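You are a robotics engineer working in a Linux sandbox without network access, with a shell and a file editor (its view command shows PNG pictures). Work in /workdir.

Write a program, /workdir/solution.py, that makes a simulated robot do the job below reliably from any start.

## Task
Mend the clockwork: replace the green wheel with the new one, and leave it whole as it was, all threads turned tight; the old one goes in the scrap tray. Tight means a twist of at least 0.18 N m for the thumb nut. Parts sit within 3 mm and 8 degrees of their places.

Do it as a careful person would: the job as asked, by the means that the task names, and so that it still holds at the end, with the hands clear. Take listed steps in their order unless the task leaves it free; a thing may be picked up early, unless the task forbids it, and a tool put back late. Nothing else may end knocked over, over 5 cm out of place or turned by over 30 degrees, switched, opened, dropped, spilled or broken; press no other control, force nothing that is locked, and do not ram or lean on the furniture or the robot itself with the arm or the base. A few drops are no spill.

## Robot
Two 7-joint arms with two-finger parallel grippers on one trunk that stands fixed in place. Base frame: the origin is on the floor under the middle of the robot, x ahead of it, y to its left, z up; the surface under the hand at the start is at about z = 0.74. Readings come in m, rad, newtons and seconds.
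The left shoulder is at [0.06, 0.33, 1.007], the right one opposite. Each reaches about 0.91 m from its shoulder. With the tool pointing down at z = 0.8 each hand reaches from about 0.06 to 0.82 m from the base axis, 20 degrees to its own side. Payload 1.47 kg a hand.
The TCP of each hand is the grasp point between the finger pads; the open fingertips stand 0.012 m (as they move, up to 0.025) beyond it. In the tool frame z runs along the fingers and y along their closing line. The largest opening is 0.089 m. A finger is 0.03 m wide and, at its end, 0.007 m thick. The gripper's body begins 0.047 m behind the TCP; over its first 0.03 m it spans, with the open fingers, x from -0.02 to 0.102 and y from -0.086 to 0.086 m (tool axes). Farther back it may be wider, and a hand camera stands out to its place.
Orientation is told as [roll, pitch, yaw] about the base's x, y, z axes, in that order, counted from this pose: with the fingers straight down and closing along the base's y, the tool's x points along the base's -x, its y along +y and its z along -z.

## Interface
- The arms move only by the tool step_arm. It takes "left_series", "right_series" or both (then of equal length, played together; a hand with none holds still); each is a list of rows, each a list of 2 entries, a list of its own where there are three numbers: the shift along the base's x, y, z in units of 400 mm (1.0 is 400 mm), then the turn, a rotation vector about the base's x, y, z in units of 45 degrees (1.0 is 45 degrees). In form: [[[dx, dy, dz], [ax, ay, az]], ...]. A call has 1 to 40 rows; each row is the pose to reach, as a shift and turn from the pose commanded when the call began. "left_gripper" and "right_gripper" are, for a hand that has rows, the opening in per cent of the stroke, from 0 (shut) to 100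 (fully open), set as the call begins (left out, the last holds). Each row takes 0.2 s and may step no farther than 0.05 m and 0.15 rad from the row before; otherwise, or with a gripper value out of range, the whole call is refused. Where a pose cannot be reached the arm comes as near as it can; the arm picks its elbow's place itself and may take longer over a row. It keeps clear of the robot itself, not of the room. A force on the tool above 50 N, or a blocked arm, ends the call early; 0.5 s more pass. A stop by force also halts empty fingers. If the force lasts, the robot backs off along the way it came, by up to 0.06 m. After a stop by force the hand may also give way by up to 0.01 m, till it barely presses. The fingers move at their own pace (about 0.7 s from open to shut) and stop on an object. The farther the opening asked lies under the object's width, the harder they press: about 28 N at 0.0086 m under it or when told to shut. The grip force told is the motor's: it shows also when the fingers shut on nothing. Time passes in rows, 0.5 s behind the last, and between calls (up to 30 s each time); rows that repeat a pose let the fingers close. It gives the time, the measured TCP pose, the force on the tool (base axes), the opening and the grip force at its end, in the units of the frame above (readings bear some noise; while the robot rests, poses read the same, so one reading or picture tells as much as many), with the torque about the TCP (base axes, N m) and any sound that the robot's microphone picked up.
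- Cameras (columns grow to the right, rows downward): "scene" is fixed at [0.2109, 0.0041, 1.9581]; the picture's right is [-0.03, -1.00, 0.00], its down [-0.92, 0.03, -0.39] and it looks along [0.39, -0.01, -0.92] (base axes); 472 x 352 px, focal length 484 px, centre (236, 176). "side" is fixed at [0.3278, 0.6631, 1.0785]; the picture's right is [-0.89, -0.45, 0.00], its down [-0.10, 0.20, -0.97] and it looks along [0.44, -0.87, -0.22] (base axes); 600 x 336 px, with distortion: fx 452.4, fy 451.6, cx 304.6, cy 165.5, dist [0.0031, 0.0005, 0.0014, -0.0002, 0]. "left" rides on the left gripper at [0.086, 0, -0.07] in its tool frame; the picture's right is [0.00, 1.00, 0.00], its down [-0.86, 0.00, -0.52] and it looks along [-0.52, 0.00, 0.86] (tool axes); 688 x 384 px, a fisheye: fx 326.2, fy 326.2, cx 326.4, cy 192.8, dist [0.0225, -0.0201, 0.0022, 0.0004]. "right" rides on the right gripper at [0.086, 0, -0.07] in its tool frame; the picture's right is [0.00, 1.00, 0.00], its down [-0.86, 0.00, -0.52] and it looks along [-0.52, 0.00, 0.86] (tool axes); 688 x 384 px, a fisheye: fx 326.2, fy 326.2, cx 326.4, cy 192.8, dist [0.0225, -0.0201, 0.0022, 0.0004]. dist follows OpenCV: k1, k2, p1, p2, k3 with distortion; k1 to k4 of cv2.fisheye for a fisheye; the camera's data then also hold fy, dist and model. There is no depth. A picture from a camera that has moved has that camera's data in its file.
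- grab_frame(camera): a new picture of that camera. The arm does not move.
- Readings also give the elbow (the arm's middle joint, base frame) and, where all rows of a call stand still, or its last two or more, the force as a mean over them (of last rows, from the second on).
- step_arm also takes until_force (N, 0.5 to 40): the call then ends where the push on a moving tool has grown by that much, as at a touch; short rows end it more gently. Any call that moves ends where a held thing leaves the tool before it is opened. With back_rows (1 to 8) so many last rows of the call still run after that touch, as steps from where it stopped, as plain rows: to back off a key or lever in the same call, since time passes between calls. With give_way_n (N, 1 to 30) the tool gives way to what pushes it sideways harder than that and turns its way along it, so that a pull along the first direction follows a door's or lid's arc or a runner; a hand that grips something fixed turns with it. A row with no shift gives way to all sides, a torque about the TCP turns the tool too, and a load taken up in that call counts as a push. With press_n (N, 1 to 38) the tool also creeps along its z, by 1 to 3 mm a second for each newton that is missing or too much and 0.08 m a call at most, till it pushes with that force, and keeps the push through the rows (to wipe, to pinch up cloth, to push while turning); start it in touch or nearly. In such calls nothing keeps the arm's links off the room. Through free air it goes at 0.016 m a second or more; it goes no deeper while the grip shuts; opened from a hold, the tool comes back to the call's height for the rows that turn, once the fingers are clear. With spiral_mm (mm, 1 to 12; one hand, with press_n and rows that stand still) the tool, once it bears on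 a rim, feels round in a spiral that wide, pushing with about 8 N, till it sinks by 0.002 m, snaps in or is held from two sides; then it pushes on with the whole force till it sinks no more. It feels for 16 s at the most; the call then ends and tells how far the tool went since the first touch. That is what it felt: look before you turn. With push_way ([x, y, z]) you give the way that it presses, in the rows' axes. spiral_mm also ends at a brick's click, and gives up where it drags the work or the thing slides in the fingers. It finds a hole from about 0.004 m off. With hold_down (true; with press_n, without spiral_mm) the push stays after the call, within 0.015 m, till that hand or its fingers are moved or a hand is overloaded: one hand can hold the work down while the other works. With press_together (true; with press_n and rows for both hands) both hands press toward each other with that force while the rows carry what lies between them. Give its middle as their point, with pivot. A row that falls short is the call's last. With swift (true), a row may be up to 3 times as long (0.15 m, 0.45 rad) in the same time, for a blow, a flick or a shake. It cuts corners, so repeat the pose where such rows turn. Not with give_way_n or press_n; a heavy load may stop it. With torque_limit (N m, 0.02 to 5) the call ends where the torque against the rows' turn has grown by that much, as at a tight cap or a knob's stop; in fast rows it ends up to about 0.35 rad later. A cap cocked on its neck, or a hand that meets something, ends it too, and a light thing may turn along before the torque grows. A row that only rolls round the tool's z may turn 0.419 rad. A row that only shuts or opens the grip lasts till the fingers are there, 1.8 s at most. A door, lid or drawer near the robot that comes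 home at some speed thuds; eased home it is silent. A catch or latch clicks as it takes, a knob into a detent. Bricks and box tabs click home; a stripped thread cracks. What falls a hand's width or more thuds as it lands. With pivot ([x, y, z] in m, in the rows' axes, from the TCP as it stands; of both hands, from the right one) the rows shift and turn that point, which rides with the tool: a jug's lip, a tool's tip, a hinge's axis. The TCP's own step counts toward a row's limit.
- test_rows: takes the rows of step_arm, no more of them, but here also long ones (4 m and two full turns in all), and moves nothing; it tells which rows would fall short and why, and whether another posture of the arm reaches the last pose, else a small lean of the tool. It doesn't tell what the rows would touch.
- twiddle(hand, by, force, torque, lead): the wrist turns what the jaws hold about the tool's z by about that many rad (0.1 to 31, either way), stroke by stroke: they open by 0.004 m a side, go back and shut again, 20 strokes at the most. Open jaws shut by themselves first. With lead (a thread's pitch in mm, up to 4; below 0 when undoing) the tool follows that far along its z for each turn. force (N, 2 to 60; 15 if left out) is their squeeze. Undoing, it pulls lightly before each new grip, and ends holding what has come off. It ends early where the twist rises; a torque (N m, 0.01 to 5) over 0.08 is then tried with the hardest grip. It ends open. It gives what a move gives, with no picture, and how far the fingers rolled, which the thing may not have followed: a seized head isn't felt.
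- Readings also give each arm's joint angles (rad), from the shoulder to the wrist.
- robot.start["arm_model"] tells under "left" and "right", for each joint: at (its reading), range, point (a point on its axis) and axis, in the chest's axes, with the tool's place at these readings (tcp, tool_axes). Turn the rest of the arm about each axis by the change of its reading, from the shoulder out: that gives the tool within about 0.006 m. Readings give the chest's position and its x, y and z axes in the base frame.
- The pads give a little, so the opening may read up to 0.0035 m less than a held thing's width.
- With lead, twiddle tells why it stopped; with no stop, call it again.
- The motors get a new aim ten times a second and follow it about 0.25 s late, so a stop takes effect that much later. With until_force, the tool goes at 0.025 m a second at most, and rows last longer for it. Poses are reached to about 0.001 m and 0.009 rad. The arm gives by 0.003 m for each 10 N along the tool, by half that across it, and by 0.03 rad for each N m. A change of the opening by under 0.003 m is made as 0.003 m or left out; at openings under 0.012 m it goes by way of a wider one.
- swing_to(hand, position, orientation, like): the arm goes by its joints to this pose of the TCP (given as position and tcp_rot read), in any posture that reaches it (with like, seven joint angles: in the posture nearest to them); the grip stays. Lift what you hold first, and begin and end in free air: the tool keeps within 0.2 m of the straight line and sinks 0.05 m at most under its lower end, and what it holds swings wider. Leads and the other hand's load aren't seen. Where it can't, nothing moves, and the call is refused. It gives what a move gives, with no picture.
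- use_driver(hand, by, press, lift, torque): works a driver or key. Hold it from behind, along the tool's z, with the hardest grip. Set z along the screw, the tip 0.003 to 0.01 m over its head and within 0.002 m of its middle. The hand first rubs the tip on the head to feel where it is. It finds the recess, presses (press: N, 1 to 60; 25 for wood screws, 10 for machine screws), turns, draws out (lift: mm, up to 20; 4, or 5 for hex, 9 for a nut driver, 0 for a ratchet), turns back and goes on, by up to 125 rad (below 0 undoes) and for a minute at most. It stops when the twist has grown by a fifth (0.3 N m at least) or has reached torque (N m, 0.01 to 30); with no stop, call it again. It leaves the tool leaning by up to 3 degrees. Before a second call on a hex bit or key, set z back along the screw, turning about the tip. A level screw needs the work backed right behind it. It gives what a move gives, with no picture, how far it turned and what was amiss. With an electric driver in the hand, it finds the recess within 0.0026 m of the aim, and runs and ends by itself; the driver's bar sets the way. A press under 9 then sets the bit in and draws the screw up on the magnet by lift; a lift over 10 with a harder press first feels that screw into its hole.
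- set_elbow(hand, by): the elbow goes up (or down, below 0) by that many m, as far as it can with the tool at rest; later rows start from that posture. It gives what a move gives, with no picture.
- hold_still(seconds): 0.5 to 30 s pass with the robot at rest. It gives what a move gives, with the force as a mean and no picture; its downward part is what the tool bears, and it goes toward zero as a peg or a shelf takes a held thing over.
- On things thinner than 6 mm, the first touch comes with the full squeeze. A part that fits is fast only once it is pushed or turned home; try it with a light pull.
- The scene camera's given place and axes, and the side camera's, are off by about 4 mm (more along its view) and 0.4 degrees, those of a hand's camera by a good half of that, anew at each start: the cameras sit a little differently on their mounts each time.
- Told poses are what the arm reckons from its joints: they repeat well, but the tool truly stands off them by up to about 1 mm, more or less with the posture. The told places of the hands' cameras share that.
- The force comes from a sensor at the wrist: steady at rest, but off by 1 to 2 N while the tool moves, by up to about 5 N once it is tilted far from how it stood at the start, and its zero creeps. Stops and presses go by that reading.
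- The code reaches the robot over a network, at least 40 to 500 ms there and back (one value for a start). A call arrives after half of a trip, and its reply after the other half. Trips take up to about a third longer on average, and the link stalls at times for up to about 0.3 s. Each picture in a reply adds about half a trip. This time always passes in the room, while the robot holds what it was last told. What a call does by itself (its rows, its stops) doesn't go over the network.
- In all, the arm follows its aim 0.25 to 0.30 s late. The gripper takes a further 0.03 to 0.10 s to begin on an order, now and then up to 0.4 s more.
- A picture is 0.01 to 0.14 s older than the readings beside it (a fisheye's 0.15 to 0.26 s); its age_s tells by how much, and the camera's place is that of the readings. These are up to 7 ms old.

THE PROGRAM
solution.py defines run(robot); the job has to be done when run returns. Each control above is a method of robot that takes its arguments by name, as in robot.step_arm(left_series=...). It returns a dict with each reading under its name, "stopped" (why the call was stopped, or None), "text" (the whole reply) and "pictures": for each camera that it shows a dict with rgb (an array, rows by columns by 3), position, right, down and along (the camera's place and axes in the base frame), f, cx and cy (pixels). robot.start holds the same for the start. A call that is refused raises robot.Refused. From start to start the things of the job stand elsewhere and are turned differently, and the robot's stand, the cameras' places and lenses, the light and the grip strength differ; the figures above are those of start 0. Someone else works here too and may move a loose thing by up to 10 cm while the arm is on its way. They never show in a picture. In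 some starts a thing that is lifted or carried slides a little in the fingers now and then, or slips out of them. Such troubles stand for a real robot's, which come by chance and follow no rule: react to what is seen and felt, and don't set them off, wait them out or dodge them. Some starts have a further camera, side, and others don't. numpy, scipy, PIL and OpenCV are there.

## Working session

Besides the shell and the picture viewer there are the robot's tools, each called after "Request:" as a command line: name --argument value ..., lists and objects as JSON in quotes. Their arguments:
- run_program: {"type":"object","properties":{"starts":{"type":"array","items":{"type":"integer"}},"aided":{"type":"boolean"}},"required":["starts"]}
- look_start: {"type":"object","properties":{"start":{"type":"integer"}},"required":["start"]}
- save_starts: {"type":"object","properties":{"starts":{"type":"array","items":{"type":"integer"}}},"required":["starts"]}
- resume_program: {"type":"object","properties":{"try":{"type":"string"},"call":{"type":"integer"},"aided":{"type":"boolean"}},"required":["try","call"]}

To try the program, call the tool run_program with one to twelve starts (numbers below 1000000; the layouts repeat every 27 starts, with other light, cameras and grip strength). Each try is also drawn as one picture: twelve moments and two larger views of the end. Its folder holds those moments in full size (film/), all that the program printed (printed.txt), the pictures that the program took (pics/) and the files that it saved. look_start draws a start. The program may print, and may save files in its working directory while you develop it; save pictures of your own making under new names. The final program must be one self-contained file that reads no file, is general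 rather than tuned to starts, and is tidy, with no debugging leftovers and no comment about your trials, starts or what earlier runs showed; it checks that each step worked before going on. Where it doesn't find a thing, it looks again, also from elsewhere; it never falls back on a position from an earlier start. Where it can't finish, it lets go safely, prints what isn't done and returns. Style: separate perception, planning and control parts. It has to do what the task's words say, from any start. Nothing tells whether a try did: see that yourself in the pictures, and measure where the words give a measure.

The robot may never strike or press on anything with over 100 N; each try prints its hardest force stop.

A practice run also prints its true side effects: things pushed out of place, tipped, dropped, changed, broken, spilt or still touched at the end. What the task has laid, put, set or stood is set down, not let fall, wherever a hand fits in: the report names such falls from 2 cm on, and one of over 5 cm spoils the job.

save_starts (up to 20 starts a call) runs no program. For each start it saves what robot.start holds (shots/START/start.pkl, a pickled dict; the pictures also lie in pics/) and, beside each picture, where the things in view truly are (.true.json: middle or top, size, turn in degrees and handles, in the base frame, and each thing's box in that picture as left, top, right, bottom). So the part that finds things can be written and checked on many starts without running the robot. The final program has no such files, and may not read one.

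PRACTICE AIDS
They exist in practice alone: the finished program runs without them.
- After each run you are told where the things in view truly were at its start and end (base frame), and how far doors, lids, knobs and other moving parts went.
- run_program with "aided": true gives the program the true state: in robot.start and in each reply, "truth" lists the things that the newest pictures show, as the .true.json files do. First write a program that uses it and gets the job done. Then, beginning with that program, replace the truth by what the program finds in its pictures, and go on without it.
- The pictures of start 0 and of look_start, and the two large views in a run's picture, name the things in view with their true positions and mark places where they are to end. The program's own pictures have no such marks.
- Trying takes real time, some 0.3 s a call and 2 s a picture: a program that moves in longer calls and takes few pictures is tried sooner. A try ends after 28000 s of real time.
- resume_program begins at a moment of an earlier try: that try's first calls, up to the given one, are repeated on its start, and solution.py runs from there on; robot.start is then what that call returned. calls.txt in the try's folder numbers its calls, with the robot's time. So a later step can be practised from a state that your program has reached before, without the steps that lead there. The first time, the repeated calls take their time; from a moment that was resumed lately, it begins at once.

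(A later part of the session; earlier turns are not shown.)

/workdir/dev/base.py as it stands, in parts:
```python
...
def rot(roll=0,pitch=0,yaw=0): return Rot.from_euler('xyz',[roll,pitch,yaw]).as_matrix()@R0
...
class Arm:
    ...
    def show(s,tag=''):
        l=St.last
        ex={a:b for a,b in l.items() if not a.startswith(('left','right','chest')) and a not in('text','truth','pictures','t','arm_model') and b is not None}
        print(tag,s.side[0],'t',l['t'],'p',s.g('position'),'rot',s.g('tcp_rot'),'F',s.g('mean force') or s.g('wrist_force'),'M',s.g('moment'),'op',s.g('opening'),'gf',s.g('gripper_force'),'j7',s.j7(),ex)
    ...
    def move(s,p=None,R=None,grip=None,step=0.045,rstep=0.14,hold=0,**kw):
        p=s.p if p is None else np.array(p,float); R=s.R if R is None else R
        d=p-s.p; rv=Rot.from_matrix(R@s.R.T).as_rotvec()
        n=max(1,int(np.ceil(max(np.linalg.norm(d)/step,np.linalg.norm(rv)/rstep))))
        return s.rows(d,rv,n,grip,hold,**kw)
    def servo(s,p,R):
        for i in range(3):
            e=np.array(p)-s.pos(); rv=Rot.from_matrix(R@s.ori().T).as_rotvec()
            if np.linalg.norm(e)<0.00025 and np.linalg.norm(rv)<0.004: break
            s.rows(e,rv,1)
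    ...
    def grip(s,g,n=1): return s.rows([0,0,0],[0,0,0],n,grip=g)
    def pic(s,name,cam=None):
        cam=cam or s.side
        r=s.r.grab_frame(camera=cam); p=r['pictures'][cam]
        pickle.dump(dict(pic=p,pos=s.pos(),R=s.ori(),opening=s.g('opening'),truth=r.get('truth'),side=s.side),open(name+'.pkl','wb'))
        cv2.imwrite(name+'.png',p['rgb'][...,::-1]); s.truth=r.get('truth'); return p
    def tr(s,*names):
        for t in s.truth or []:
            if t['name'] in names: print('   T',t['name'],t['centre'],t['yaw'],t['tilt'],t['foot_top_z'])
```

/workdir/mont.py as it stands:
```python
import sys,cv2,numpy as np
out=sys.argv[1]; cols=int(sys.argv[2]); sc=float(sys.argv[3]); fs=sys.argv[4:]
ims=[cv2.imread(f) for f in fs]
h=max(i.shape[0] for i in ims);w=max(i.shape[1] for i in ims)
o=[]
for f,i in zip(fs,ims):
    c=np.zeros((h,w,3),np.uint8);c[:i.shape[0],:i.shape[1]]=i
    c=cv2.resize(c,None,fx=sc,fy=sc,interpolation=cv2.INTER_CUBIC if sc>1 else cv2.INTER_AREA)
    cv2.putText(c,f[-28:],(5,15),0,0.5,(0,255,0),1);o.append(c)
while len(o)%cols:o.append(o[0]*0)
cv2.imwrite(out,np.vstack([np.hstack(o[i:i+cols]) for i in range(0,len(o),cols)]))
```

Request:
run_program --starts '[0]' --aided true

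```text
start 0: the program ran to its end; ended at 188 s after 96 calls; force stops 0; side effects: none; picture: runs/006_start0/film.png
truly, at the start (base frame, m): spring barrel middle [0.655, 0.093, 0.786], turned -90.0 degrees; new wheel middle [0.556, 0.083, 0.76], turned -66.0 degrees; steel wheel middle [0.655, 0.021, 0.786], turned -90.0 degrees; clock bridge middle [0.655, 0.055, 0.817], turned -90.0 degrees; thumb nut middle [0.655, 0.136, 0.82], turned -90.0 degrees; thumb nut middle [0.655, -0.026, 0.82], turned -90.0 degrees; green wheel middle [0.655, 0.055, 0.786], turned -90.0 degrees; scrap tray inside top [0.71, -0.17, 0.744], turned -90.0 degrees; wheel stand middle [0.67, 0.265, 0.756], turned -90.0 degrees; clock frame middle [0.685, 0.055, 0.782], turned -90.0 degrees; yellow plug middle [0.519, 0.472, 0.747], turned -180.0 degrees; scrap tray middle [0.71, -0.17, 0.751], turned -90.0 degrees; blue plug middle [0.574, 0.467, 0.747], turned -180.0 degrees; green plug middle [0.469, 0.517, 0.747], turned -180.0 degrees
truly, at the end (base frame, m): spring barrel middle [0.655, 0.093, 0.786], turned -90.0 degrees; new wheel middle [0.556, 0.083, 0.76], turned -66.0 degrees; steel wheel middle [0.655, 0.021, 0.786], turned -90.0 degrees; clock bridge middle [0.655, 0.055, 0.817], turned -90.0 degrees; thumb nut middle [0.501, 0.171, 0.747], turned 16.0 degrees; thumb nut middle [0.5, -0.08, 0.747], turned -70.0 degrees; green wheel middle [0.655, 0.055, 0.786], turned -90.0 degrees; scrap tray inside top [0.71, -0.17, 0.744], turned -90.0 degrees; yellow plug middle [0.519, 0.472, 0.747], turned -180.0 degrees; blue plug middle [0.574, 0.467, 0.747], turned -180.0 degrees; green plug middle [0.469, 0.517, 0.747], turned -180.0 degrees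; wheel stand middle [0.67, 0.265, 0.756], turned -90.0 degrees; scrap tray middle [0.71, -0.17, 0.751], turned -90.0 degrees; clock frame middle [0.685, 0.055, 0.782], turned -90.0 degrees
0.01] op 0.0361 gf 0.2 j7 2.543 {}
gripped r t 143.1 p [0.6552, -0.0257, 0.8438] rot [-0.002, 0.002, 0.661] F [0.64, -0.31, 0.03] M [-0.08, -0.03, -0.01] op 0.0251 gf 28.0 j7 2.543 {}
turned r t 146.6 p [0.6552, -0.0257, 0.8446] rot [-0.002, -0.003, -0.019] F [0.3, -0.6, 0.1] M [0.0, -0.02, -0.02] op 0.0251 gf 27.8 j7 -2.787 {}
back r t 151.0 p [0.655, -0.0251, 0.8452] rot [-0.005, 0.0, 0.661] F [-0.1, -0.1, 0.1] M [0.01, -0.03, 0.0] op 0.0353 gf 0.1 j7 2.538 {}
gripped r t 152.1 p [0.655, -0.0258, 0.8451] rot [-0.005, 0.0, 0.661] F [0.33, -0.58, 0.09] M [-0.01, -0.06, -0.02] op 0.0255 gf 28.4 j7 2.538 {}
turned r t 155.5 p [0.6553, -0.026, 0.8459] rot [-0.004, -0.002, -0.019] F [0.4, 0.0, 0.3] M [-0.03, 0.01, -0.03] op 0.0255 gf 27.5 j7 -2.793 {}
back r t 159.9 p [0.655, -0.0252, 0.8462] rot [-0.003, 0.0, 0.658] F [0.0, 0.0, 0.0] M [0.0, -0.01, 0.01] op 0.0357 gf 0.1 j7 2.548 {}
gripped r t 160.9 p [0.6552, -0.0257, 0.8461] rot [-0.005, 0.0, 0.658] F [0.38, -0.25, -0.01] M [-0.03, -0.03, -0.01] op 0.0258 gf 27.8 j7 2.548 {}
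turned r t 164.4 p [0.6553, -0.0254, 0.8467] rot [-0.004, -0.003, -0.023] F [0.2, -0.7, 0.2] M [0.02, 0.01, 0.02] op 0.0258 gf 28.0 j7 -2.789 {}
back r t 168.8 p [0.6551, -0.0253, 0.8464] rot [-0.002, 0.002, 0.66] F [0.6, 0.0, 0.1] M [0.0, 0.08, 0.01] op 0.0361 gf 0.2 j7 2.539 {}
gripped r t 169.8 p [0.6554, -0.0258, 0.8467] rot [-0.003, 0.002, 0.66] F [0.34, -0.06, 0.22] M [-0.01, 0.03, 0.0] op 0.0251 gf 28.7 j7 2.539 {}
turned r t 173.3 p [0.6553, -0.0254, 0.8478] rot [-0.004, 0.0, -0.017] F [-0.1, 0.0, 0.0] M [0.01, -0.02, 0.01] op 0.0251 gf 28.1 j7 -2.794 {}
pull r t 174.5 p [0.6553, -0.0254, 0.8495] rot [-0.006, 0.0, -0.021] F [0.09, 0.12, -0.45] M [-0.01, 0.02, 0.01] op 0.0251 gf 28.0 j7 -2.791 {}
off after 44.800000000000004
   T thumb nut [0.501, 0.171, 0.747] 16.0 0 [0.74, 0.755]
   T thumb nut [0.655, -0.026, 0.879] -43.0 0 [0.872, 0.887]
down r t 182.5 p [0.5, -0.0796, 0.7677] rot [-0.004, -0.002, -0.496] F [0.2, 0.0, 0.5] M [-0.01, 0.02, 0.02] op 0.0251 gf 28.0 j7 -2.361 {'stopped': "stopped in row 12 (right hand): the force on the tool changed by as much as was asked; the commanded pose now lies on the row's line, as far along as the tool got", 'stopped in row 12 (right hand)': "the force on the tool changed by as much as was asked; the commanded pose now lies on the row's line, as far along as the tool got"}
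   T thumb nut [0.501, 0.171, 0.747] 16.0 0 [0.74, 0.755]
   T thumb nut [0.5, -0.08, 0.747] -70.0 0 [0.74, 0.755]
```

```bash
cd /workdir; d=$(ls -d runs/* | tail -1); cat $d/printed.txt | cut -c1-260 | head -100
```

```text
wound l t 3.7 p [0.6551, 0.1359, 0.9009] rot [0.002, 0.0, 0.127] F [-0.1, -0.1, 0.1] M [0.02, -0.01, 0.01] op 0.0372 gf 0.1 j7 -2.782 {}
at nut l t 8.2 p [0.655, 0.1367, 0.8406] rot [-0.007, 0.002, 0.127] F [-0.2, -0.1, 0.1] M [0.02, -0.03, 0.0] op 0.0372 gf 0.0 j7 -2.796 {}
gripped l t 9.2 p [0.655, 0.136, 0.8408] rot [-0.009, 0.002, 0.127] F [0.38, -1.2, 0.07] M [0.04, -0.06, -0.1] op 0.0255 gf 27.6 j7 -2.794 {}
turned l t 12.6 p [0.6553, 0.1357, 0.8417] rot [-0.005, 0.0, -0.555] F [-0.3, -2.7, 0.0] M [0.03, 0.01, -0.02] op 0.0255 gf 28.4 j7 2.417 {}
back l t 17.9 p [0.6548, 0.137, 0.8403] rot [-0.005, -0.002, 0.129] F [0.1, -0.2, 0.0] M [0.04, 0.01, 0.0] op 0.0357 gf 0.0 j7 -2.801 {}
gripped l t 18.9 p [0.6547, 0.1357, 0.8401] rot [-0.007, -0.001, 0.127] F [0.58, -1.49, 0.0] M [-0.01, -0.02, -0.03] op 0.0251 gf 27.8 j7 -2.801 {}
turned l t 22.5 p [0.6548, 0.1361, 0.8411] rot [-0.004, -0.003, -0.555] F [0.8, -2.3, -0.1] M [0.0, -0.04, -0.03] op 0.0251 gf 28.0 j7 2.421 {}
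back l t 27.1 p [0.655, 0.1364, 0.8422] rot [-0.003, -0.004, 0.127] F [-0.1, -0.2, 0.0] M [0.03, 0.0, 0.0] op 0.0353 gf 0.0 j7 -2.803 {}
gripped l t 28.2 p [0.6553, 0.1357, 0.8417] rot [-0.005, -0.004, 0.127] F [0.31, -0.95, 0.38] M [-0.03, -0.04, -0.02] op 0.0258 gf 27.6 j7 -2.803 {}
turned l t 31.6 p [0.6552, 0.1356, 0.8423] rot [-0.005, -0.002, -0.555] F [-0.6, -2.2, -0.1] M [0.05, -0.15, 0.01] op 0.0258 gf 28.0 j7 2.416 {}
back l t 37.1 p [0.6551, 0.1366, 0.8439] rot [-0.004, -0.002, 0.124] F [0.2, 0.2, 0.1] M [-0.03, 0.03, 0.0] op 0.0361 gf 0.0 j7 -2.798 {}
gripped l t 38.4 p [0.6553, 0.1357, 0.8435] rot [-0.005, -0.002, 0.126] F [0.48, -0.73, 0.44] M [-0.02, -0.03, -0.01] op 0.0258 gf 28.0 j7 -2.798 {}
turned l t 41.8 p [0.6554, 0.1358, 0.8442] rot [-0.005, 0.0, -0.557] F [1.5, -2.3, -0.1] M [-0.02, -0.02, -0.03] op 0.0255 gf 27.9 j7 2.417 {}
back l t 46.4 p [0.655, 0.1368, 0.844] rot [-0.005, -0.003, 0.124] F [0.2, -0.2, -0.1] M [0.03, 0.04, 0.01] op 0.0361 gf 0.2 j7 -2.808 {}
gripped l t 47.4 p [0.6548, 0.1359, 0.8442] rot [-0.005, -0.003, 0.122] F [0.3, -0.99, -0.05] M [-0.03, 0.0, -0.01] op 0.0251 gf 27.8 j7 -2.808 {}
turned l t 51.0 p [0.6553, 0.1361, 0.8451] rot [-0.005, -0.002, -0.558] F [-0.4, -2.4, 0.1] M [-0.03, -0.01, -0.03] op 0.0251 gf 28.2 j7 2.412 {}
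back l t 55.5 p [0.6547, 0.136, 0.8454] rot [-0.005, 0.0, 0.124] F [-0.2, 0.2, 0.1] M [-0.02, -0.02, -0.01] op 0.0353 gf 0.1 j7 -2.81 {}
gripped l t 56.5 p [0.655, 0.136, 0.8456] rot [-0.007, 0.0, 0.124] F [0.05, -0.35, 0.14] M [-0.03, -0.01, -0.02] op 0.0258 gf 27.9 j7 -2.81 {}
turned l t 60.0 p [0.655, 0.1359, 0.8466] rot [-0.007, -0.002, -0.553] F [-0.5, -2.5, 0.0] M [0.01, -0.02, 0.02] op 0.0255 gf 28.1 j7 2.414 {}
back l t 64.6 p [0.6546, 0.1364, 0.846] rot [-0.001, -0.002, 0.124] F [-0.3, 0.0, 0.0] M [0.0, -0.04, 0.0] op 0.0361 gf 0.1 j7 -2.808 {}
gripped l t 65.6 p [0.6545, 0.1357, 0.8458] rot [-0.003, -0.002, 0.122] F [0.22, -1.42, -0.04] M [-0.02, -0.04, -0.02] op 0.0258 gf 28.0 j7 -2.81 {}
turned l t 69.0 p [0.6549, 0.1365, 0.8471] rot [-0.004, 0.0, -0.553] F [-0.2, -0.6, 0.0] M [0.03, 0.02, 0.0] op 0.0258 gf 28.2 j7 2.414 {}
back l t 73.5 p [0.6547, 0.1363, 0.8473] rot [-0.004, 0.0, 0.126] F [0.0, 0.0, 0.1] M [0.0, -0.01, -0.01] op 0.0361 gf 0.0 j7 -2.81 {}
gripped l t 74.5 p [0.6544, 0.1361, 0.8471] rot [-0.004, 0.0, 0.126] F [-0.2, -0.72, 0.25] M [-0.02, -0.01, 0.0] op 0.0251 gf 27.6 j7 -2.81 {}
turned l t 77.9 p [0.6548, 0.1365, 0.8484] rot [-0.004, -0.003, -0.55] F [-0.6, -0.1, 0.0] M [0.0, -0.04, -0.01] op 0.0251 gf 27.6 j7 2.416 {}
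pull l t 79.1 p [0.6548, 0.1364, 0.85] rot [-0.003, -0.002, -0.554] F [-0.33, 0.03, -0.41] M [0.0, -0.02, 0.0] op 0.0251 gf 27.1 j7 2.416 {}
off after 44.800000000000004
   T thumb nut [0.655, 0.137, 0.88] -44.0 0 [0.872, 0.888]
   T thumb nut [0.655, -0.026, 0.82] -90.0 0 [0.813, 0.828]
down l t 90.4 p [0.5004, 0.1704, 0.7681] rot [-0.002, 0.004, 0.503] F [-0.1, 0.2, 0.1] M [-0.02, -0.04, 0.0] op 0.0251 gf 27.7 j7 -2.471 {'stopped': "stopped in row 11 (left hand): the force on the tool changed by as much as was asked; the commanded pose now l
   T thumb nut [0.501, 0.171, 0.747] 16.0 0 [0.74, 0.755]
   T thumb nut [0.655, -0.026, 0.82] -90.0 0 [0.813, 0.828]
wound r t 103.8 p [0.6551, -0.0262, 0.9005] rot [0.0, -0.004, 0.661] F [0.0, 0.1, 0.0] M [-0.01, 0.0, 0.0] op 0.0369 gf 0.1 j7 2.573 {}
at nut r t 105.9 p [0.6549, -0.0258, 0.8406] rot [0.001, -0.002, 0.662] F [0.3, 0.0, 0.4] M [0.0, 0.05, -0.01] op 0.0369 gf 0.2 j7 2.538 {}
gripped r t 107.1 p [0.6552, -0.0261, 0.8407] rot [0.0, -0.002, 0.66] F [0.81, -0.46, 0.31] M [-0.09, -0.01, 0.03] op 0.0255 gf 27.8 j7 2.538 {}
turned r t 110.5 p [0.6552, -0.026, 0.8412] rot [-0.003, 0.0, -0.021] F [0.2, 0.1, -0.3] M [0.0, -0.08, -0.02] op 0.0255 gf 27.7 j7 -2.779 {}
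back r t 115.0 p [0.6549, -0.0253, 0.8418] rot [-0.003, 0.0, 0.658] F [0.2, 0.4, 0.1] M [-0.07, 0.03, 0.0] op 0.0357 gf 0.2 j7 2.541 {}
gripped r t 116.0 p [0.6549, -0.0257, 0.8414] rot [-0.003, 0.0, 0.66] F [0.33, 0.06, 0.06] M [-0.05, 0.0, -0.03] op 0.0251 gf 28.2 j7 2.539 {}
turned r t 119.5 p [0.6553, -0.0258, 0.8425] rot [-0.002, 0.003, -0.019] F [0.0, -0.5, 0.2] M [-0.02, 0.01, -0.02] op 0.0251 gf 27.7 j7 -2.775 {}
back r t 124.0 p [0.655, -0.0253, 0.8419] rot [-0.002, -0.002, 0.658] F [-0.2, -0.1, 0.0] M [0.02, -0.02, 0.01] op 0.0357 gf 0.1 j7 2.546 {}
gripped r t 125.0 p [0.6553, -0.0257, 0.8422] rot [-0.003, -0.002, 0.66] F [0.07, -0.05, 0.09] M [-0.01, -0.05, -0.01] op 0.0258 gf 27.6 j7 2.545 {}
turned r t 128.5 p [0.6554, -0.0256, 0.8429] rot [-0.004, -0.002, -0.023] F [-0.5, -1.3, 0.2] M [0.02, -0.04, -0.02] op 0.0258 gf 28.6 j7 -2.78 {}
back r t 133.0 p [0.6552, -0.0252, 0.8433] rot [-0.005, 0.0, 0.656] F [-0.3, 0.1, 0.2] M [-0.01, -0.05, -0.01] op 0.0361 gf 0.0 j7 2.552 {}
gripped r t 134.0 p [0.6555, -0.0256, 0.8435] rot [-0.003, 0.0, 0.658] F [0.24, 0.01, 0.09] M [0.0, -0.05, 0.0] op 0.0258 gf 28.3 j7 2.55 {}
turned r t 137.4 p [0.6557, -0.026, 0.8443] rot [-0.005, -0.006, -0.017] F [2.8, -0.9, 0.0] M [0.0, -0.03, -0.02] op 0.0258 gf 28.2 j7 -2.786 {}
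back r t 141.8 p [0.655, -0.0254, 0.844] rot [-0.003, 0.0, 0.66] F [-0.2, 0.1, 0.1] M [-0.02, -0.04, 0.01] op 0.0361 gf 0.2 j7 2.543 {}
gripped r t 143.1 p [0.6552, -0.0257, 0.8438] rot [-0.002, 0.002, 0.661] F [0.64, -0.31, 0.03] M [-0.08, -0.03, -0.01] op 0.0251 gf 28.0 j7 2.543 {}
turned r t 146.6 p [0.6552, -0.0257, 0.8446] rot [-0.002, -0.003, -0.019] F [0.3, -0.6, 0.1] M [0.0, -0.02, -0.02] op 0.0251 gf 27.8 j7 -2.787 {}
back r t 151.0 p [0.655, -0.0251, 0.8452] rot [-0.005, 0.0, 0.661] F [-0.1, -0.1, 0.1] M [0.01, -0.03, 0.0] op 0.0353 gf 0.1 j7 2.538 {}
gripped r t 152.1 p [0.655, -0.0258, 0.8451] rot [-0.005, 0.0, 0.661] F [0.33, -0.58, 0.09] M [-0.01, -0.06, -0.02] op 0.0255 gf 28.4 j7 2.538 {}
turned r t 155.5 p [0.6553, -0.026, 0.8459] rot [-0.004, -0.002, -0.019] F [0.4, 0.0, 0.3] M [-0.03, 0.01, -0.03] op 0.0255 gf 27.5 j7 -2.793 {}
back r t 159.9 p [0.655, -0.0252, 0.8462] rot [-0.003, 0.0, 0.658] F [0.0, 0.0, 0.0] M [0.0, -0.01, 0.01] op 0.0357 gf 0.1 j7 2.548 {}
gripped r t 160.9 p [0.6552, -0.0257, 0.8461] rot [-0.005, 0.0, 0.658] F [0.38, -0.25, -0.01] M [-0.03, -0.03, -0.01] op 0.0258 gf 27.8 j7 2.548 {}
turned r t 164.4 p [0.6553, -0.0254, 0.8467] rot [-0.004, -0.003, -0.023] F [0.2, -0.7, 0.2] M [0.02, 0.01, 0.02] op 0.0258 gf 28.0 j7 -2.789 {}
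back r t 168.8 p [0.6551, -0.0253, 0.8464] rot [-0.002, 0.002, 0.66] F [0.6, 0.0, 0.1] M [0.0, 0.08, 0.01] op 0.0361 gf 0.2 j7 2.539 {}
gripped r t 169.8 p [0.6554, -0.0258, 0.8467] rot [-0.003, 0.002, 0.66] F [0.34, -0.06, 0.22] M [-0.01, 0.03, 0.0] op 0.0251 gf 28.7 j7 2.539 {}
turned r t 173.3 p [0.6553, -0.0254, 0.8478] rot [-0.004, 0.0, -0.017] F [-0.1, 0.0, 0.0] M [0.01, -0.02, 0.01] op 0.0251 gf 28.1 j7 -2.794 {}
pull r t 174.5 p [0.6553, -0.0254, 0.8495] rot [-0.006, 0.0, -0.021] F [0.09, 0.12, -0.45] M [-0.01, 0.02, 0.01] op 0.0251 gf 28.0 j7 -2.791 {}
off after 44.800000000000004
   T thumb nut [0.501, 0.171, 0.747] 16.0 0 [0.74, 0.755]
   T thumb nut [0.655, -0.026, 0.879] -43.0 0 [0.872, 0.887]
down r t 182.5 p [0.5, -0.0796, 0.7677] rot [-0.004, -0.002, -0.496] F [0.2, 0.0, 0.5] M [-0.01, 0.02, 0.02] op 0.0251 gf 28.0 j7 -2.361 {'stopped': "stopped in row 12 (right hand): the force on the tool changed by as much as was asked; the commanded pose now 
   T thumb nut [0.501, 0.171, 0.747] 16.0 0 [0.74, 0.755]
   T thumb nut [0.5, -0.08, 0.747] -70.0 0 [0.74, 0.755]
```

```bash
cd /workdir; cat > dev/e5.py <<'E'
ALL=('thumb nut','clock bridge','steel wheel','green wheel','new wheel','spring barrel')
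def run(robot):
    L=Arm(robot,'left'); R=Arm(robot,'right')
    Y=rot(0,0,np.pi/2)
    L.move([0.655,0.074,0.93],Y,grip=30); 
    L.move([0.655,0.074,0.87]); L.pic('c0')
    L.move([0.655,0.074,0.8395],step=0.015); L.servo([0.655,0.074,0.8395],Y); L.pic('c1')
    L.grip(0); L.show('block'); L.pic('c2')
    L.move(L.p+[0,0,0.006],step=0.003,hold=2); L.show('lift')
    L.move(L.p+[0,0,0.02],step=0.005,hold=2); L.show('lift'); L.pic('c3'); L.tr('clock bridge')
    L.move([0.655,0.074,0.90]); L.move([0.44,0.05,0.90],hold=2); L.show('carry'); L.pic('c4'); L.pic('c4s','side'); L.tr('clock bridge')
    L.move([0.44,0.05,0.785]); L.move([0.44,0.05,0.76],step=0.002,until_force=2); L.show('down'); L.pic('c5')
    L.grip(30); L.move([0.44,0.05,0.82]); L.pic('c6'); L.tr('clock bridge'); L.move([0.44,0.05,0.90])
    L.move([0.655,0.021,0.90],rot(0,0,0.2)); L.move([0.655,0.021,0.86]); L.pic('c7'); L.pic('c7s','side')
    L.move([0.62,0.021,0.85],rot(0,-0.5,0.2)); L.pic('c7b')
    L.move([0.655,0.021,0.87],Y); L.pic('c8')
    L.move([0.655,0.021,0.822],step=0.015,until_force=3); L.show('at steel'); L.servo([0.655,0.021,0.822],Y); L.pic('c9')
    L.grip(0); L.show('steel'); L.pic('c10')
    L.move(L.p+[0,0,0.01],step=0.003,hold=2); L.show('lift')
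    L.move(L.p+[0,0,0.05],step=0.01,hold=2); L.show('lift'); L.pic('c11'); L.tr(*ALL)
    L.move([0.53,-0.01,0.90],rot(0,0,0.5)); L.pic('c12')
    L.move([0.53,-0.01,0.81]); L.move([0.53,-0.01,0.78],step=0.002,until_force=2); L.show('down'); L.pic('c13')
    L.grip(30); L.move([0.53,-0.01,0.84],step=0.015); L.pic('c14'); L.tr('steel wheel'); L.move([0.53,-0.01,0.90])
    L.move([0.655,0.055,0.90],Y); L.move([0.655,0.055,0.87]); L.pic('c15')
    L.move([0.655,0.055,0.82],step=0.015); L.servo([0.655,0.055,0.82],Y)
    L.grip(0); L.show('green'); L.pic('c16')
    L.move(L.p+[0,0,0.01],step=0.003,hold=2); L.show('lift')
    L.move(L.p+[0,0,0.05],step=0.01,hold=2); L.show('lift'); L.pic('c17'); L.tr(*ALL)
    L.move([0.56,0.20,0.90],rot(0,0,0.5)); L.pic('c18');
    L.move([0.40,0.50,1.03],rot(0,0,0.5)); L.pic('c18s','side');
    L.move([0.56,0.20,0.90],rot(0,0,0.5));
    L.move([0.56,0.20,0.81]); L.move([0.56,0.20,0.78],step=0.002,until_force=2); L.show('down')
    L.grip(30); L.move([0.56,0.20,0.84],step=0.015); L.pic('c19'); L.tr('green wheel'); L.move([0.56,0.20,0.90])
    L.move([0.655,0.055,0.90],Y); L.move([0.655,0.055,0.86]); L.pic('c20')
    L.move([0.655,0.055,0.86],rot(0,0,0.2)); L.pic('c21'); L.pic('c21s','side')
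    L.move([0.62,0.055,0.85],rot(0,-0.5,0.2)); L.pic('c22')
    L.move([0.556,0.083,0.88],rot(0,0,0.3))
E
cat dev/base.py dev/e5.py > solution.py
```

```text
(no output)
```

Request:
resume_program --try "006_start0" --call 96 --aided true

```text
start 0: the program ran to its end; ended at 281 s after 83 calls; force stops 0; side effects: none; picture: runs/007_start0/film.png
truly, at the start (base frame, m): spring barrel middle [0.655, 0.093, 0.786], turned -90.0 degrees; new wheel middle [0.556, 0.083, 0.76], turned -66.0 degrees; steel wheel middle [0.655, 0.021, 0.786], turned -90.0 degrees; clock bridge middle [0.655, 0.055, 0.817], turned -90.0 degrees; thumb nut middle [0.655, 0.136, 0.82], turned -90.0 degrees; thumb nut middle [0.655, -0.026, 0.82], turned -90.0 degrees; green wheel middle [0.655, 0.055, 0.786], turned -90.0 degrees; scrap tray inside top [0.71, -0.17, 0.744], turned -90.0 degrees; wheel stand middle [0.67, 0.265, 0.756], turned -90.0 degrees; clock frame middle [0.685, 0.055, 0.782], turned -90.0 degrees; yellow plug middle [0.519, 0.472, 0.747], turned -180.0 degrees; scrap tray middle [0.71, -0.17, 0.751], turned -90.0 degrees; blue plug middle [0.574, 0.467, 0.747], turned -180.0 degrees; green plug middle [0.469, 0.517, 0.747], turned -180.0 degrees
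truly, at the end (base frame, m): spring barrel middle [0.655, 0.093, 0.786], turned -90.0 degrees; new wheel middle [0.556, 0.083, 0.76], turned -66.0 degrees; steel wheel middle [0.53, -0.011, 0.76], turned -152.0 degrees; clock bridge middle [0.44, 0.032, 0.749], turned -90.0 degrees; thumb nut middle [0.501, 0.171, 0.747], turned 16.0 degrees; thumb nut middle [0.5, -0.08, 0.747], turned -70.0 degrees; green wheel middle [0.56, 0.201, 0.76], turned -152.0 degrees; scrap tray inside top [0.71, -0.17, 0.744], turned -90.0 degrees; clock frame middle [0.685, 0.055, 0.782], turned -90.0 degrees; wheel stand middle [0.67, 0.265, 0.756], turned -90.0 degrees; scrap tray middle [0.71, -0.17, 0.751], turned -90.0 degrees; blue plug middle [0.574, 0.467, 0.747], turned -180.0 degrees; yellow plug middle [0.519, 0.472, 0.747], turned -180.0 degrees; clock leaflet middle [0.99, -0.028, 0.873], turned -93.0 degrees
1.293 {}
lift l t 231.0 p [0.6554, 0.0216, 0.8818] rot [0.0, 0.004, 1.576] F [-0.05, 0.27, -0.34] M [-0.03, 0.01, 0.0] op 0.0141 gf 28.2 j7 -1.272 {}
   T spring barrel [0.655, 0.093, 0.786] -90.0 0 [0.766, 0.807]
   T new wheel [0.556, 0.083, 0.76] -66.0 0 [0.74, 0.781]
   T steel wheel [0.656, 0.021, 0.846] -90.0 0 [0.826, 0.867]
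   T clock bridge [0.44, 0.032, 0.749] -90.0 0 [0.74, 0.758]
   T thumb nut [0.501, 0.171, 0.747] 16.0 0 [0.74, 0.755]
   T thumb nut [0.5, -0.08, 0.747] -70.0 0 [0.74, 0.755]
   T green wheel [0.655, 0.055, 0.786] -90.0 0 [0.766, 0.807]
down l t 237.8 p [0.5307, -0.0109, 0.7962] rot [0.002, 0.005, 0.501] F [0.0, 0.2, 0.0] M [-0.05, 0.0, 0.01] op 0.0141 gf 27.8 j7 -2.178 {'stopped': "stopped in row 10 (left hand): the force on the tool changed by as much as was asked; the commanded pose now lies on the row's line, as far along as the tool got", 'stopped in row 10 (left hand)': "the force on the tool changed by as much as was asked; the commanded pose now lies on the row's line, as far along as the tool got"}
   T steel wheel [0.53, -0.011, 0.76] -152.0 0 [0.74, 0.781]
green l t 250.4 p [0.655, 0.0548, 0.8197] rot [0.0, 0.007, 1.576] F [-0.18, 0.21, 0.12] M [-0.05, 0.0, 0.01] op 0.0141 gf 27.6 j7 -1.353 {}
lift l t 252.3 p [0.6552, 0.0549, 0.8299] rot [0.0, 0.007, 1.576] F [-0.12, 0.46, -0.64] M [-0.09, 0.01, 0.0] op 0.0141 gf 28.2 j7 -1.347 {}
lift l t 254.5 p [0.6547, 0.0548, 0.8801] rot [0.0, 0.007, 1.576] F [-0.21, 0.43, -0.63] M [-0.03, -0.02, 0.01] op 0.0141 gf 28.0 j7 -1.325 {}
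   T spring barrel [0.655, 0.093, 0.786] -90.0 0 [0.766, 0.807]
   T new wheel [0.556, 0.083, 0.76] -66.0 0 [0.74, 0.781]
   T steel wheel [0.53, -0.011, 0.76] -152.0 0 [0.74, 0.781]
   T clock bridge [0.44, 0.032, 0.749] -90.0 0 [0.74, 0.758]
   T thumb nut [0.501, 0.171, 0.747] 16.0 0 [0.74, 0.755]
   T thumb nut [0.5, -0.08, 0.747] -70.0 0 [0.74, 0.755]
   T green wheel [0.655, 0.055, 0.847] -90.0 0 [0.826, 0.867]
down l t 267.5 p [0.5597, 0.2003, 0.7939] rot [0.002, -0.005, 0.501] F [0.0, 0.3, 0.0] M [-0.02, -0.01, 0.01] op 0.0141 gf 27.8 j7 -2.574 {'stopped': "stopped in row 11 (left hand): the force on the tool changed by as much as was asked; the commanded pose now lies on the row's line, as far along as the tool got", 'stopped in row 11 (left hand)': "the force on the tool changed by as much as was asked; the commanded pose now lies on the row's line, as far along as the tool got"}
   T green wheel [0.56, 0.201, 0.76] -152.0 0 [0.74, 0.781]
```

```bash
cd /workdir; d=$(ls -d runs/* | tail -1); cd $d; python3 ../../mont.py ../../m1.png 3 0.95 c0.png c2.png c3.png c4.png c6.png c7.png c7b.png c8.png c10.png c11.png c12.png c14.png;  python3 ../../mont.py ../../m2.png 3 0.95 c15.png c16.png c18.png c18s.png c19.png c20.png c21.png c21s.png c22.png
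```

```text
(no output)
```

View /workdir/m1.png

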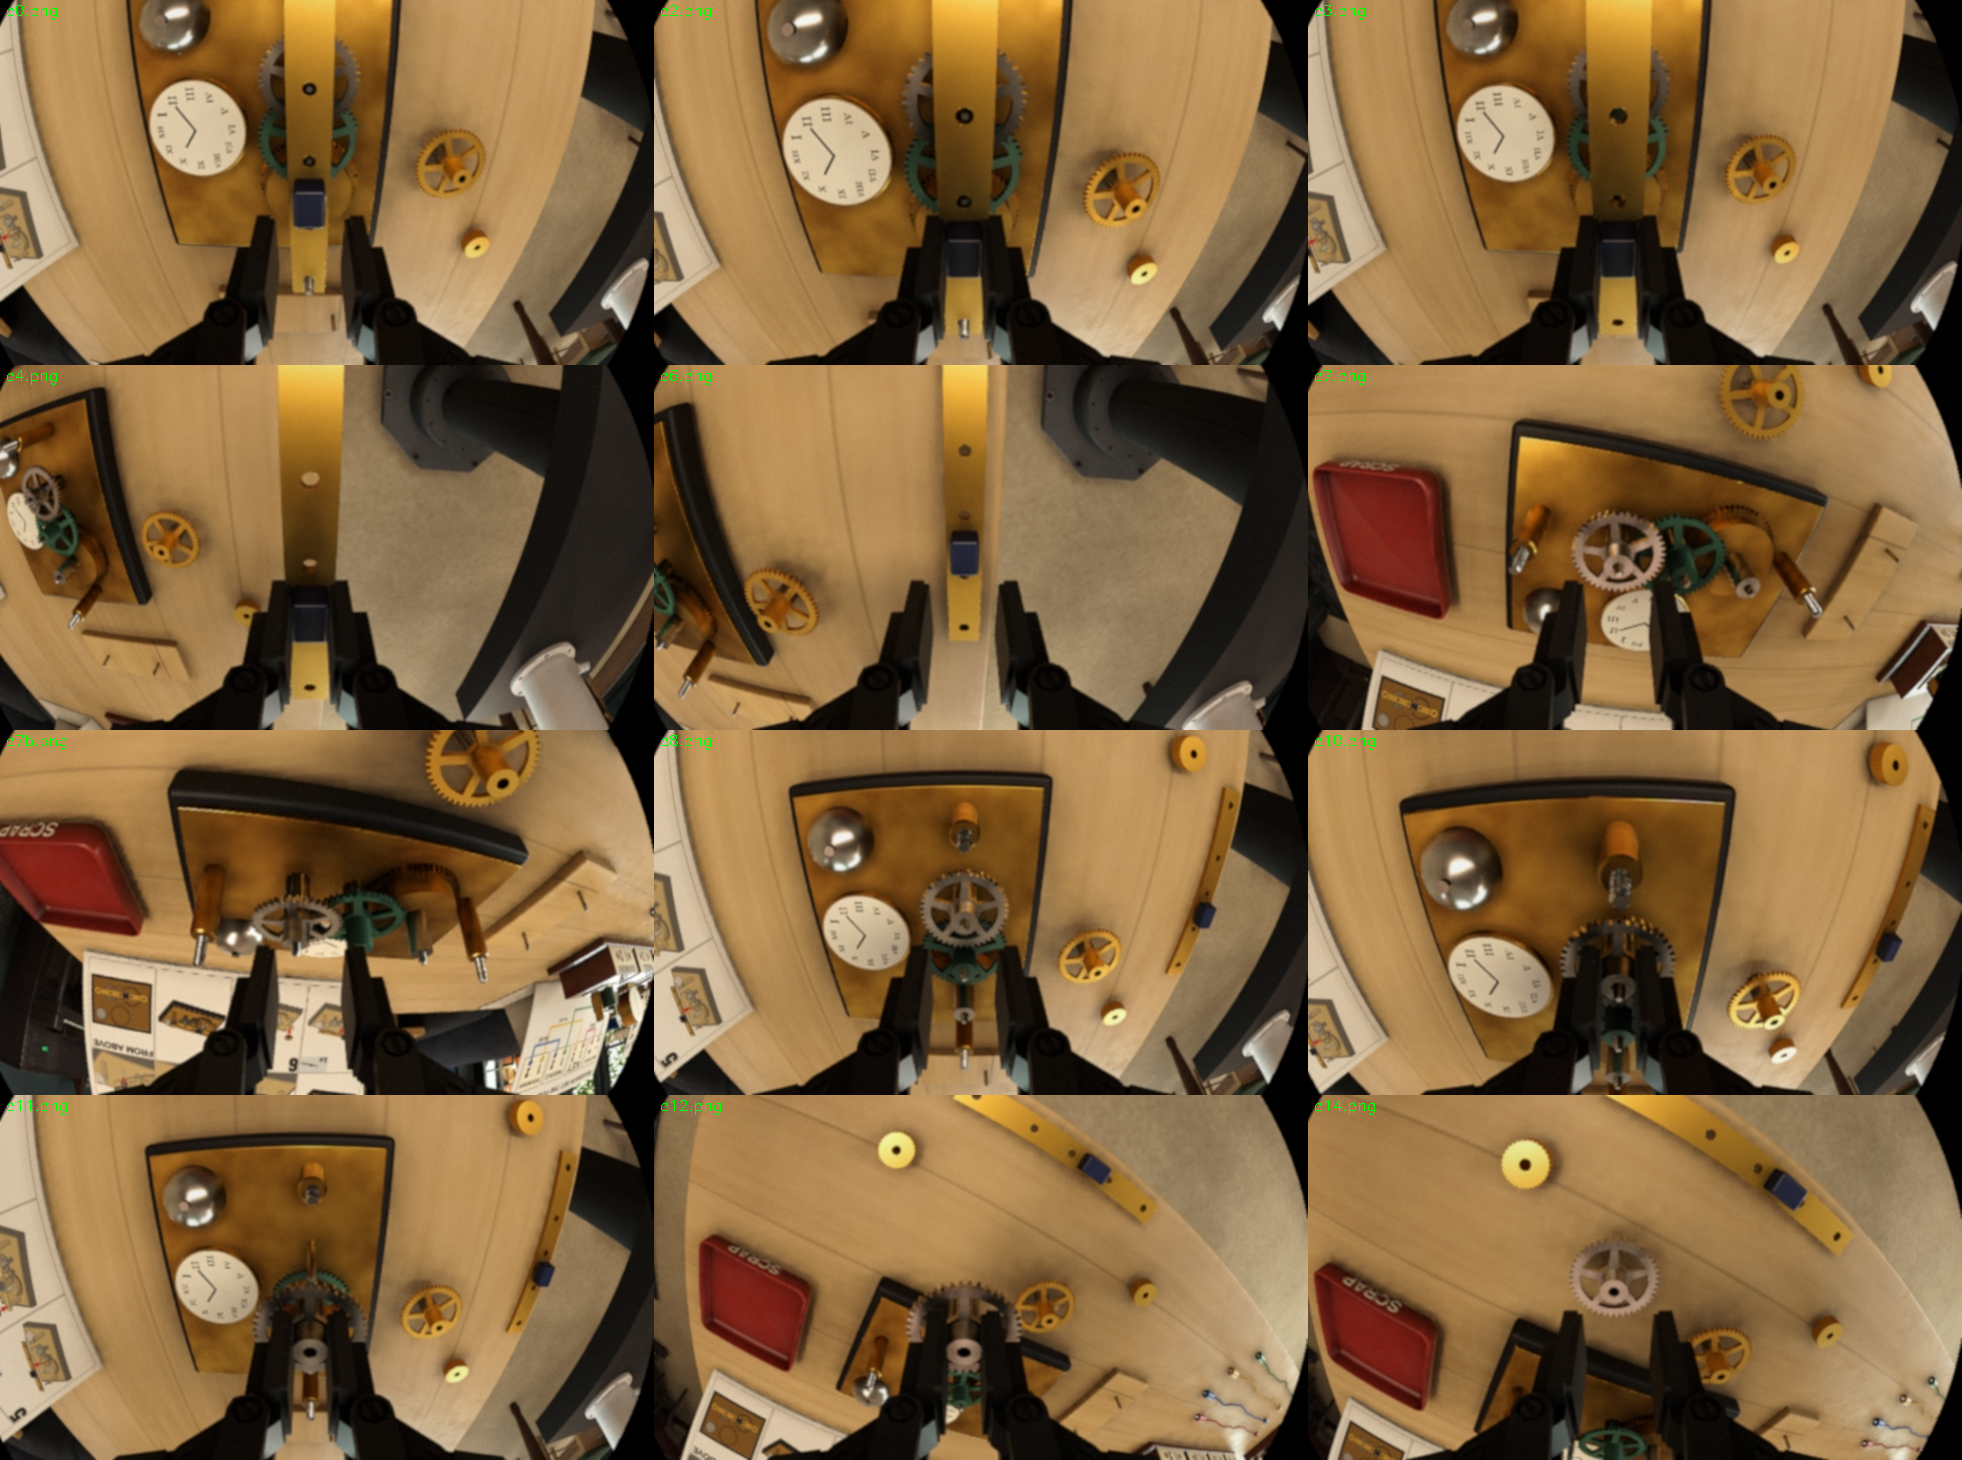

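View /workdir/m2.png

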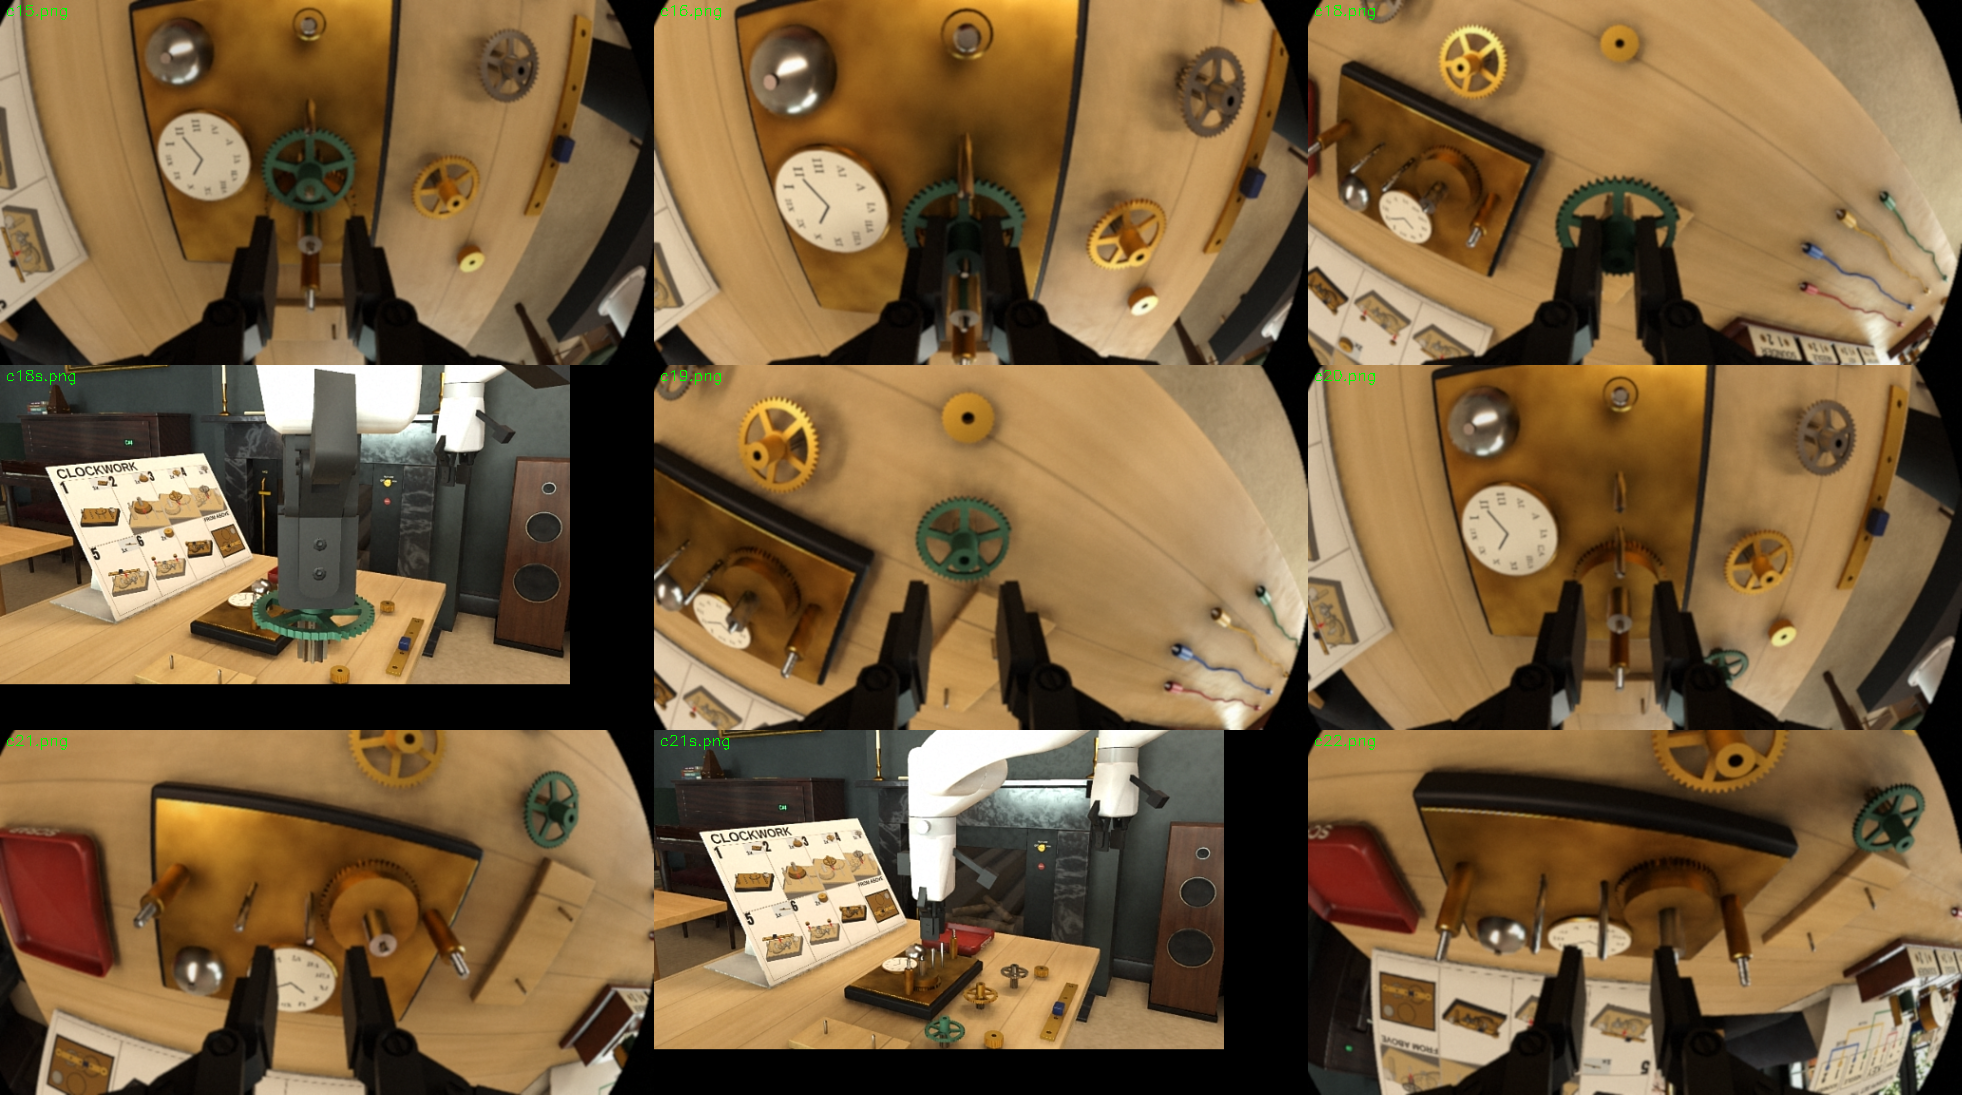

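```bash
cd /workdir; head -16 runs/007_start0/printed.txt | cut -c1-190; tail -3 runs/007_start0/calls.txt; head -3 runs/007_start0/calls.txt
```

```text
block l t 196.9 p [0.6551, 0.0739, 0.8394] rot [0.003, 0.009, 1.573] F [-0.05, 0.2, 0.12] M [0.07, 0.06, 0.02] op 0.0148 gf 28.2 j7 -1.342 {}
lift l t 198.6 p [0.6549, 0.0741, 0.8452] rot [0.003, 0.007, 1.573] F [0.01, 0.04, -1.76] M [0.03, 0.02, 0.0] op 0.0148 gf 28.2 j7 -1.339 {}
lift l t 200.6 p [0.655, 0.0742, 0.8658] rot [0.003, 0.007, 1.573] F [-0.12, 0.06, -1.6] M [0.03, -0.01, -0.01] op 0.0148 gf 27.6 j7 -1.332 {}
   T clock bridge [0.655, 0.055, 0.843] -90.0 0 [0.834, 0.852]
carry l t 205.2 p [0.4398, 0.0507, 0.8995] rot [-0.002, 0.003, 1.573] F [-0.37, 0.1, -1.77] M [0.03, 0.0, 0.01] op 0.0148 gf 27.8 j7 -0.974 {}
   T clock bridge [0.44, 0.032, 0.877] -90.0 0 [0.868, 0.886]
down l t 208.9 p [0.4393, 0.0507, 0.7722] rot [-0.002, 0.003, 1.573] F [0.1, 0.2, -1.8] M [0.0, 0.02, 0.0] op 0.0148 gf 27.5 j7 -1.122 {'stopped': "stopped in row 9 (left hand): the force on
   T clock bridge [0.44, 0.032, 0.749] -90.0 0 [0.74, 0.758]
at steel l t 223.2 p [0.6555, 0.0214, 0.8219] rot [0.0, -0.002, 1.567] F [-0.2, -0.1, 0.1] M [0.01, -0.03, 0.0] op 0.0262 gf 0.2 j7 -1.302 {}
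steel l t 226.8 p [0.6551, 0.0215, 0.8219] rot [0.0, 0.004, 1.576] F [-0.39, 0.18, 0.08] M [-0.04, 0.04, 0.0] op 0.0141 gf 27.8 j7 -1.297 {}
lift l t 228.8 p [0.6549, 0.0214, 0.832] rot [0.0, 0.004, 1.576] F [0.1, 0.3, -0.5] M [-0.02, 0.02, 0.0] op 0.0141 gf 28.2 j7 -1.293 {}
lift l t 231.0 p [0.6554, 0.0216, 0.8818] rot [0.0, 0.004, 1.576] F [-0.05, 0.27, -0.34] M [-0.03, 0.01, 0.0] op 0.0141 gf 28.2 j7 -1.272 {}
   T spring barrel [0.655, 0.093, 0.786] -90.0 0 [0.766, 0.807]
   T new wheel [0.556, 0.083, 0.76] -66.0 0 [0.74, 0.781]
   T steel wheel [0.656, 0.021, 0.846] -90.0 0 [0.826, 0.867]
   T clock bridge [0.44, 0.032, 0.749] -90.0 0 [0.74, 0.758]
177 279.6 s step_arm
178 279.6 s grab_frame
179 281.1 s step_arm
1 2.6 s step_arm
2 3.7 s step_arm
3 5.7 s step_arm
```

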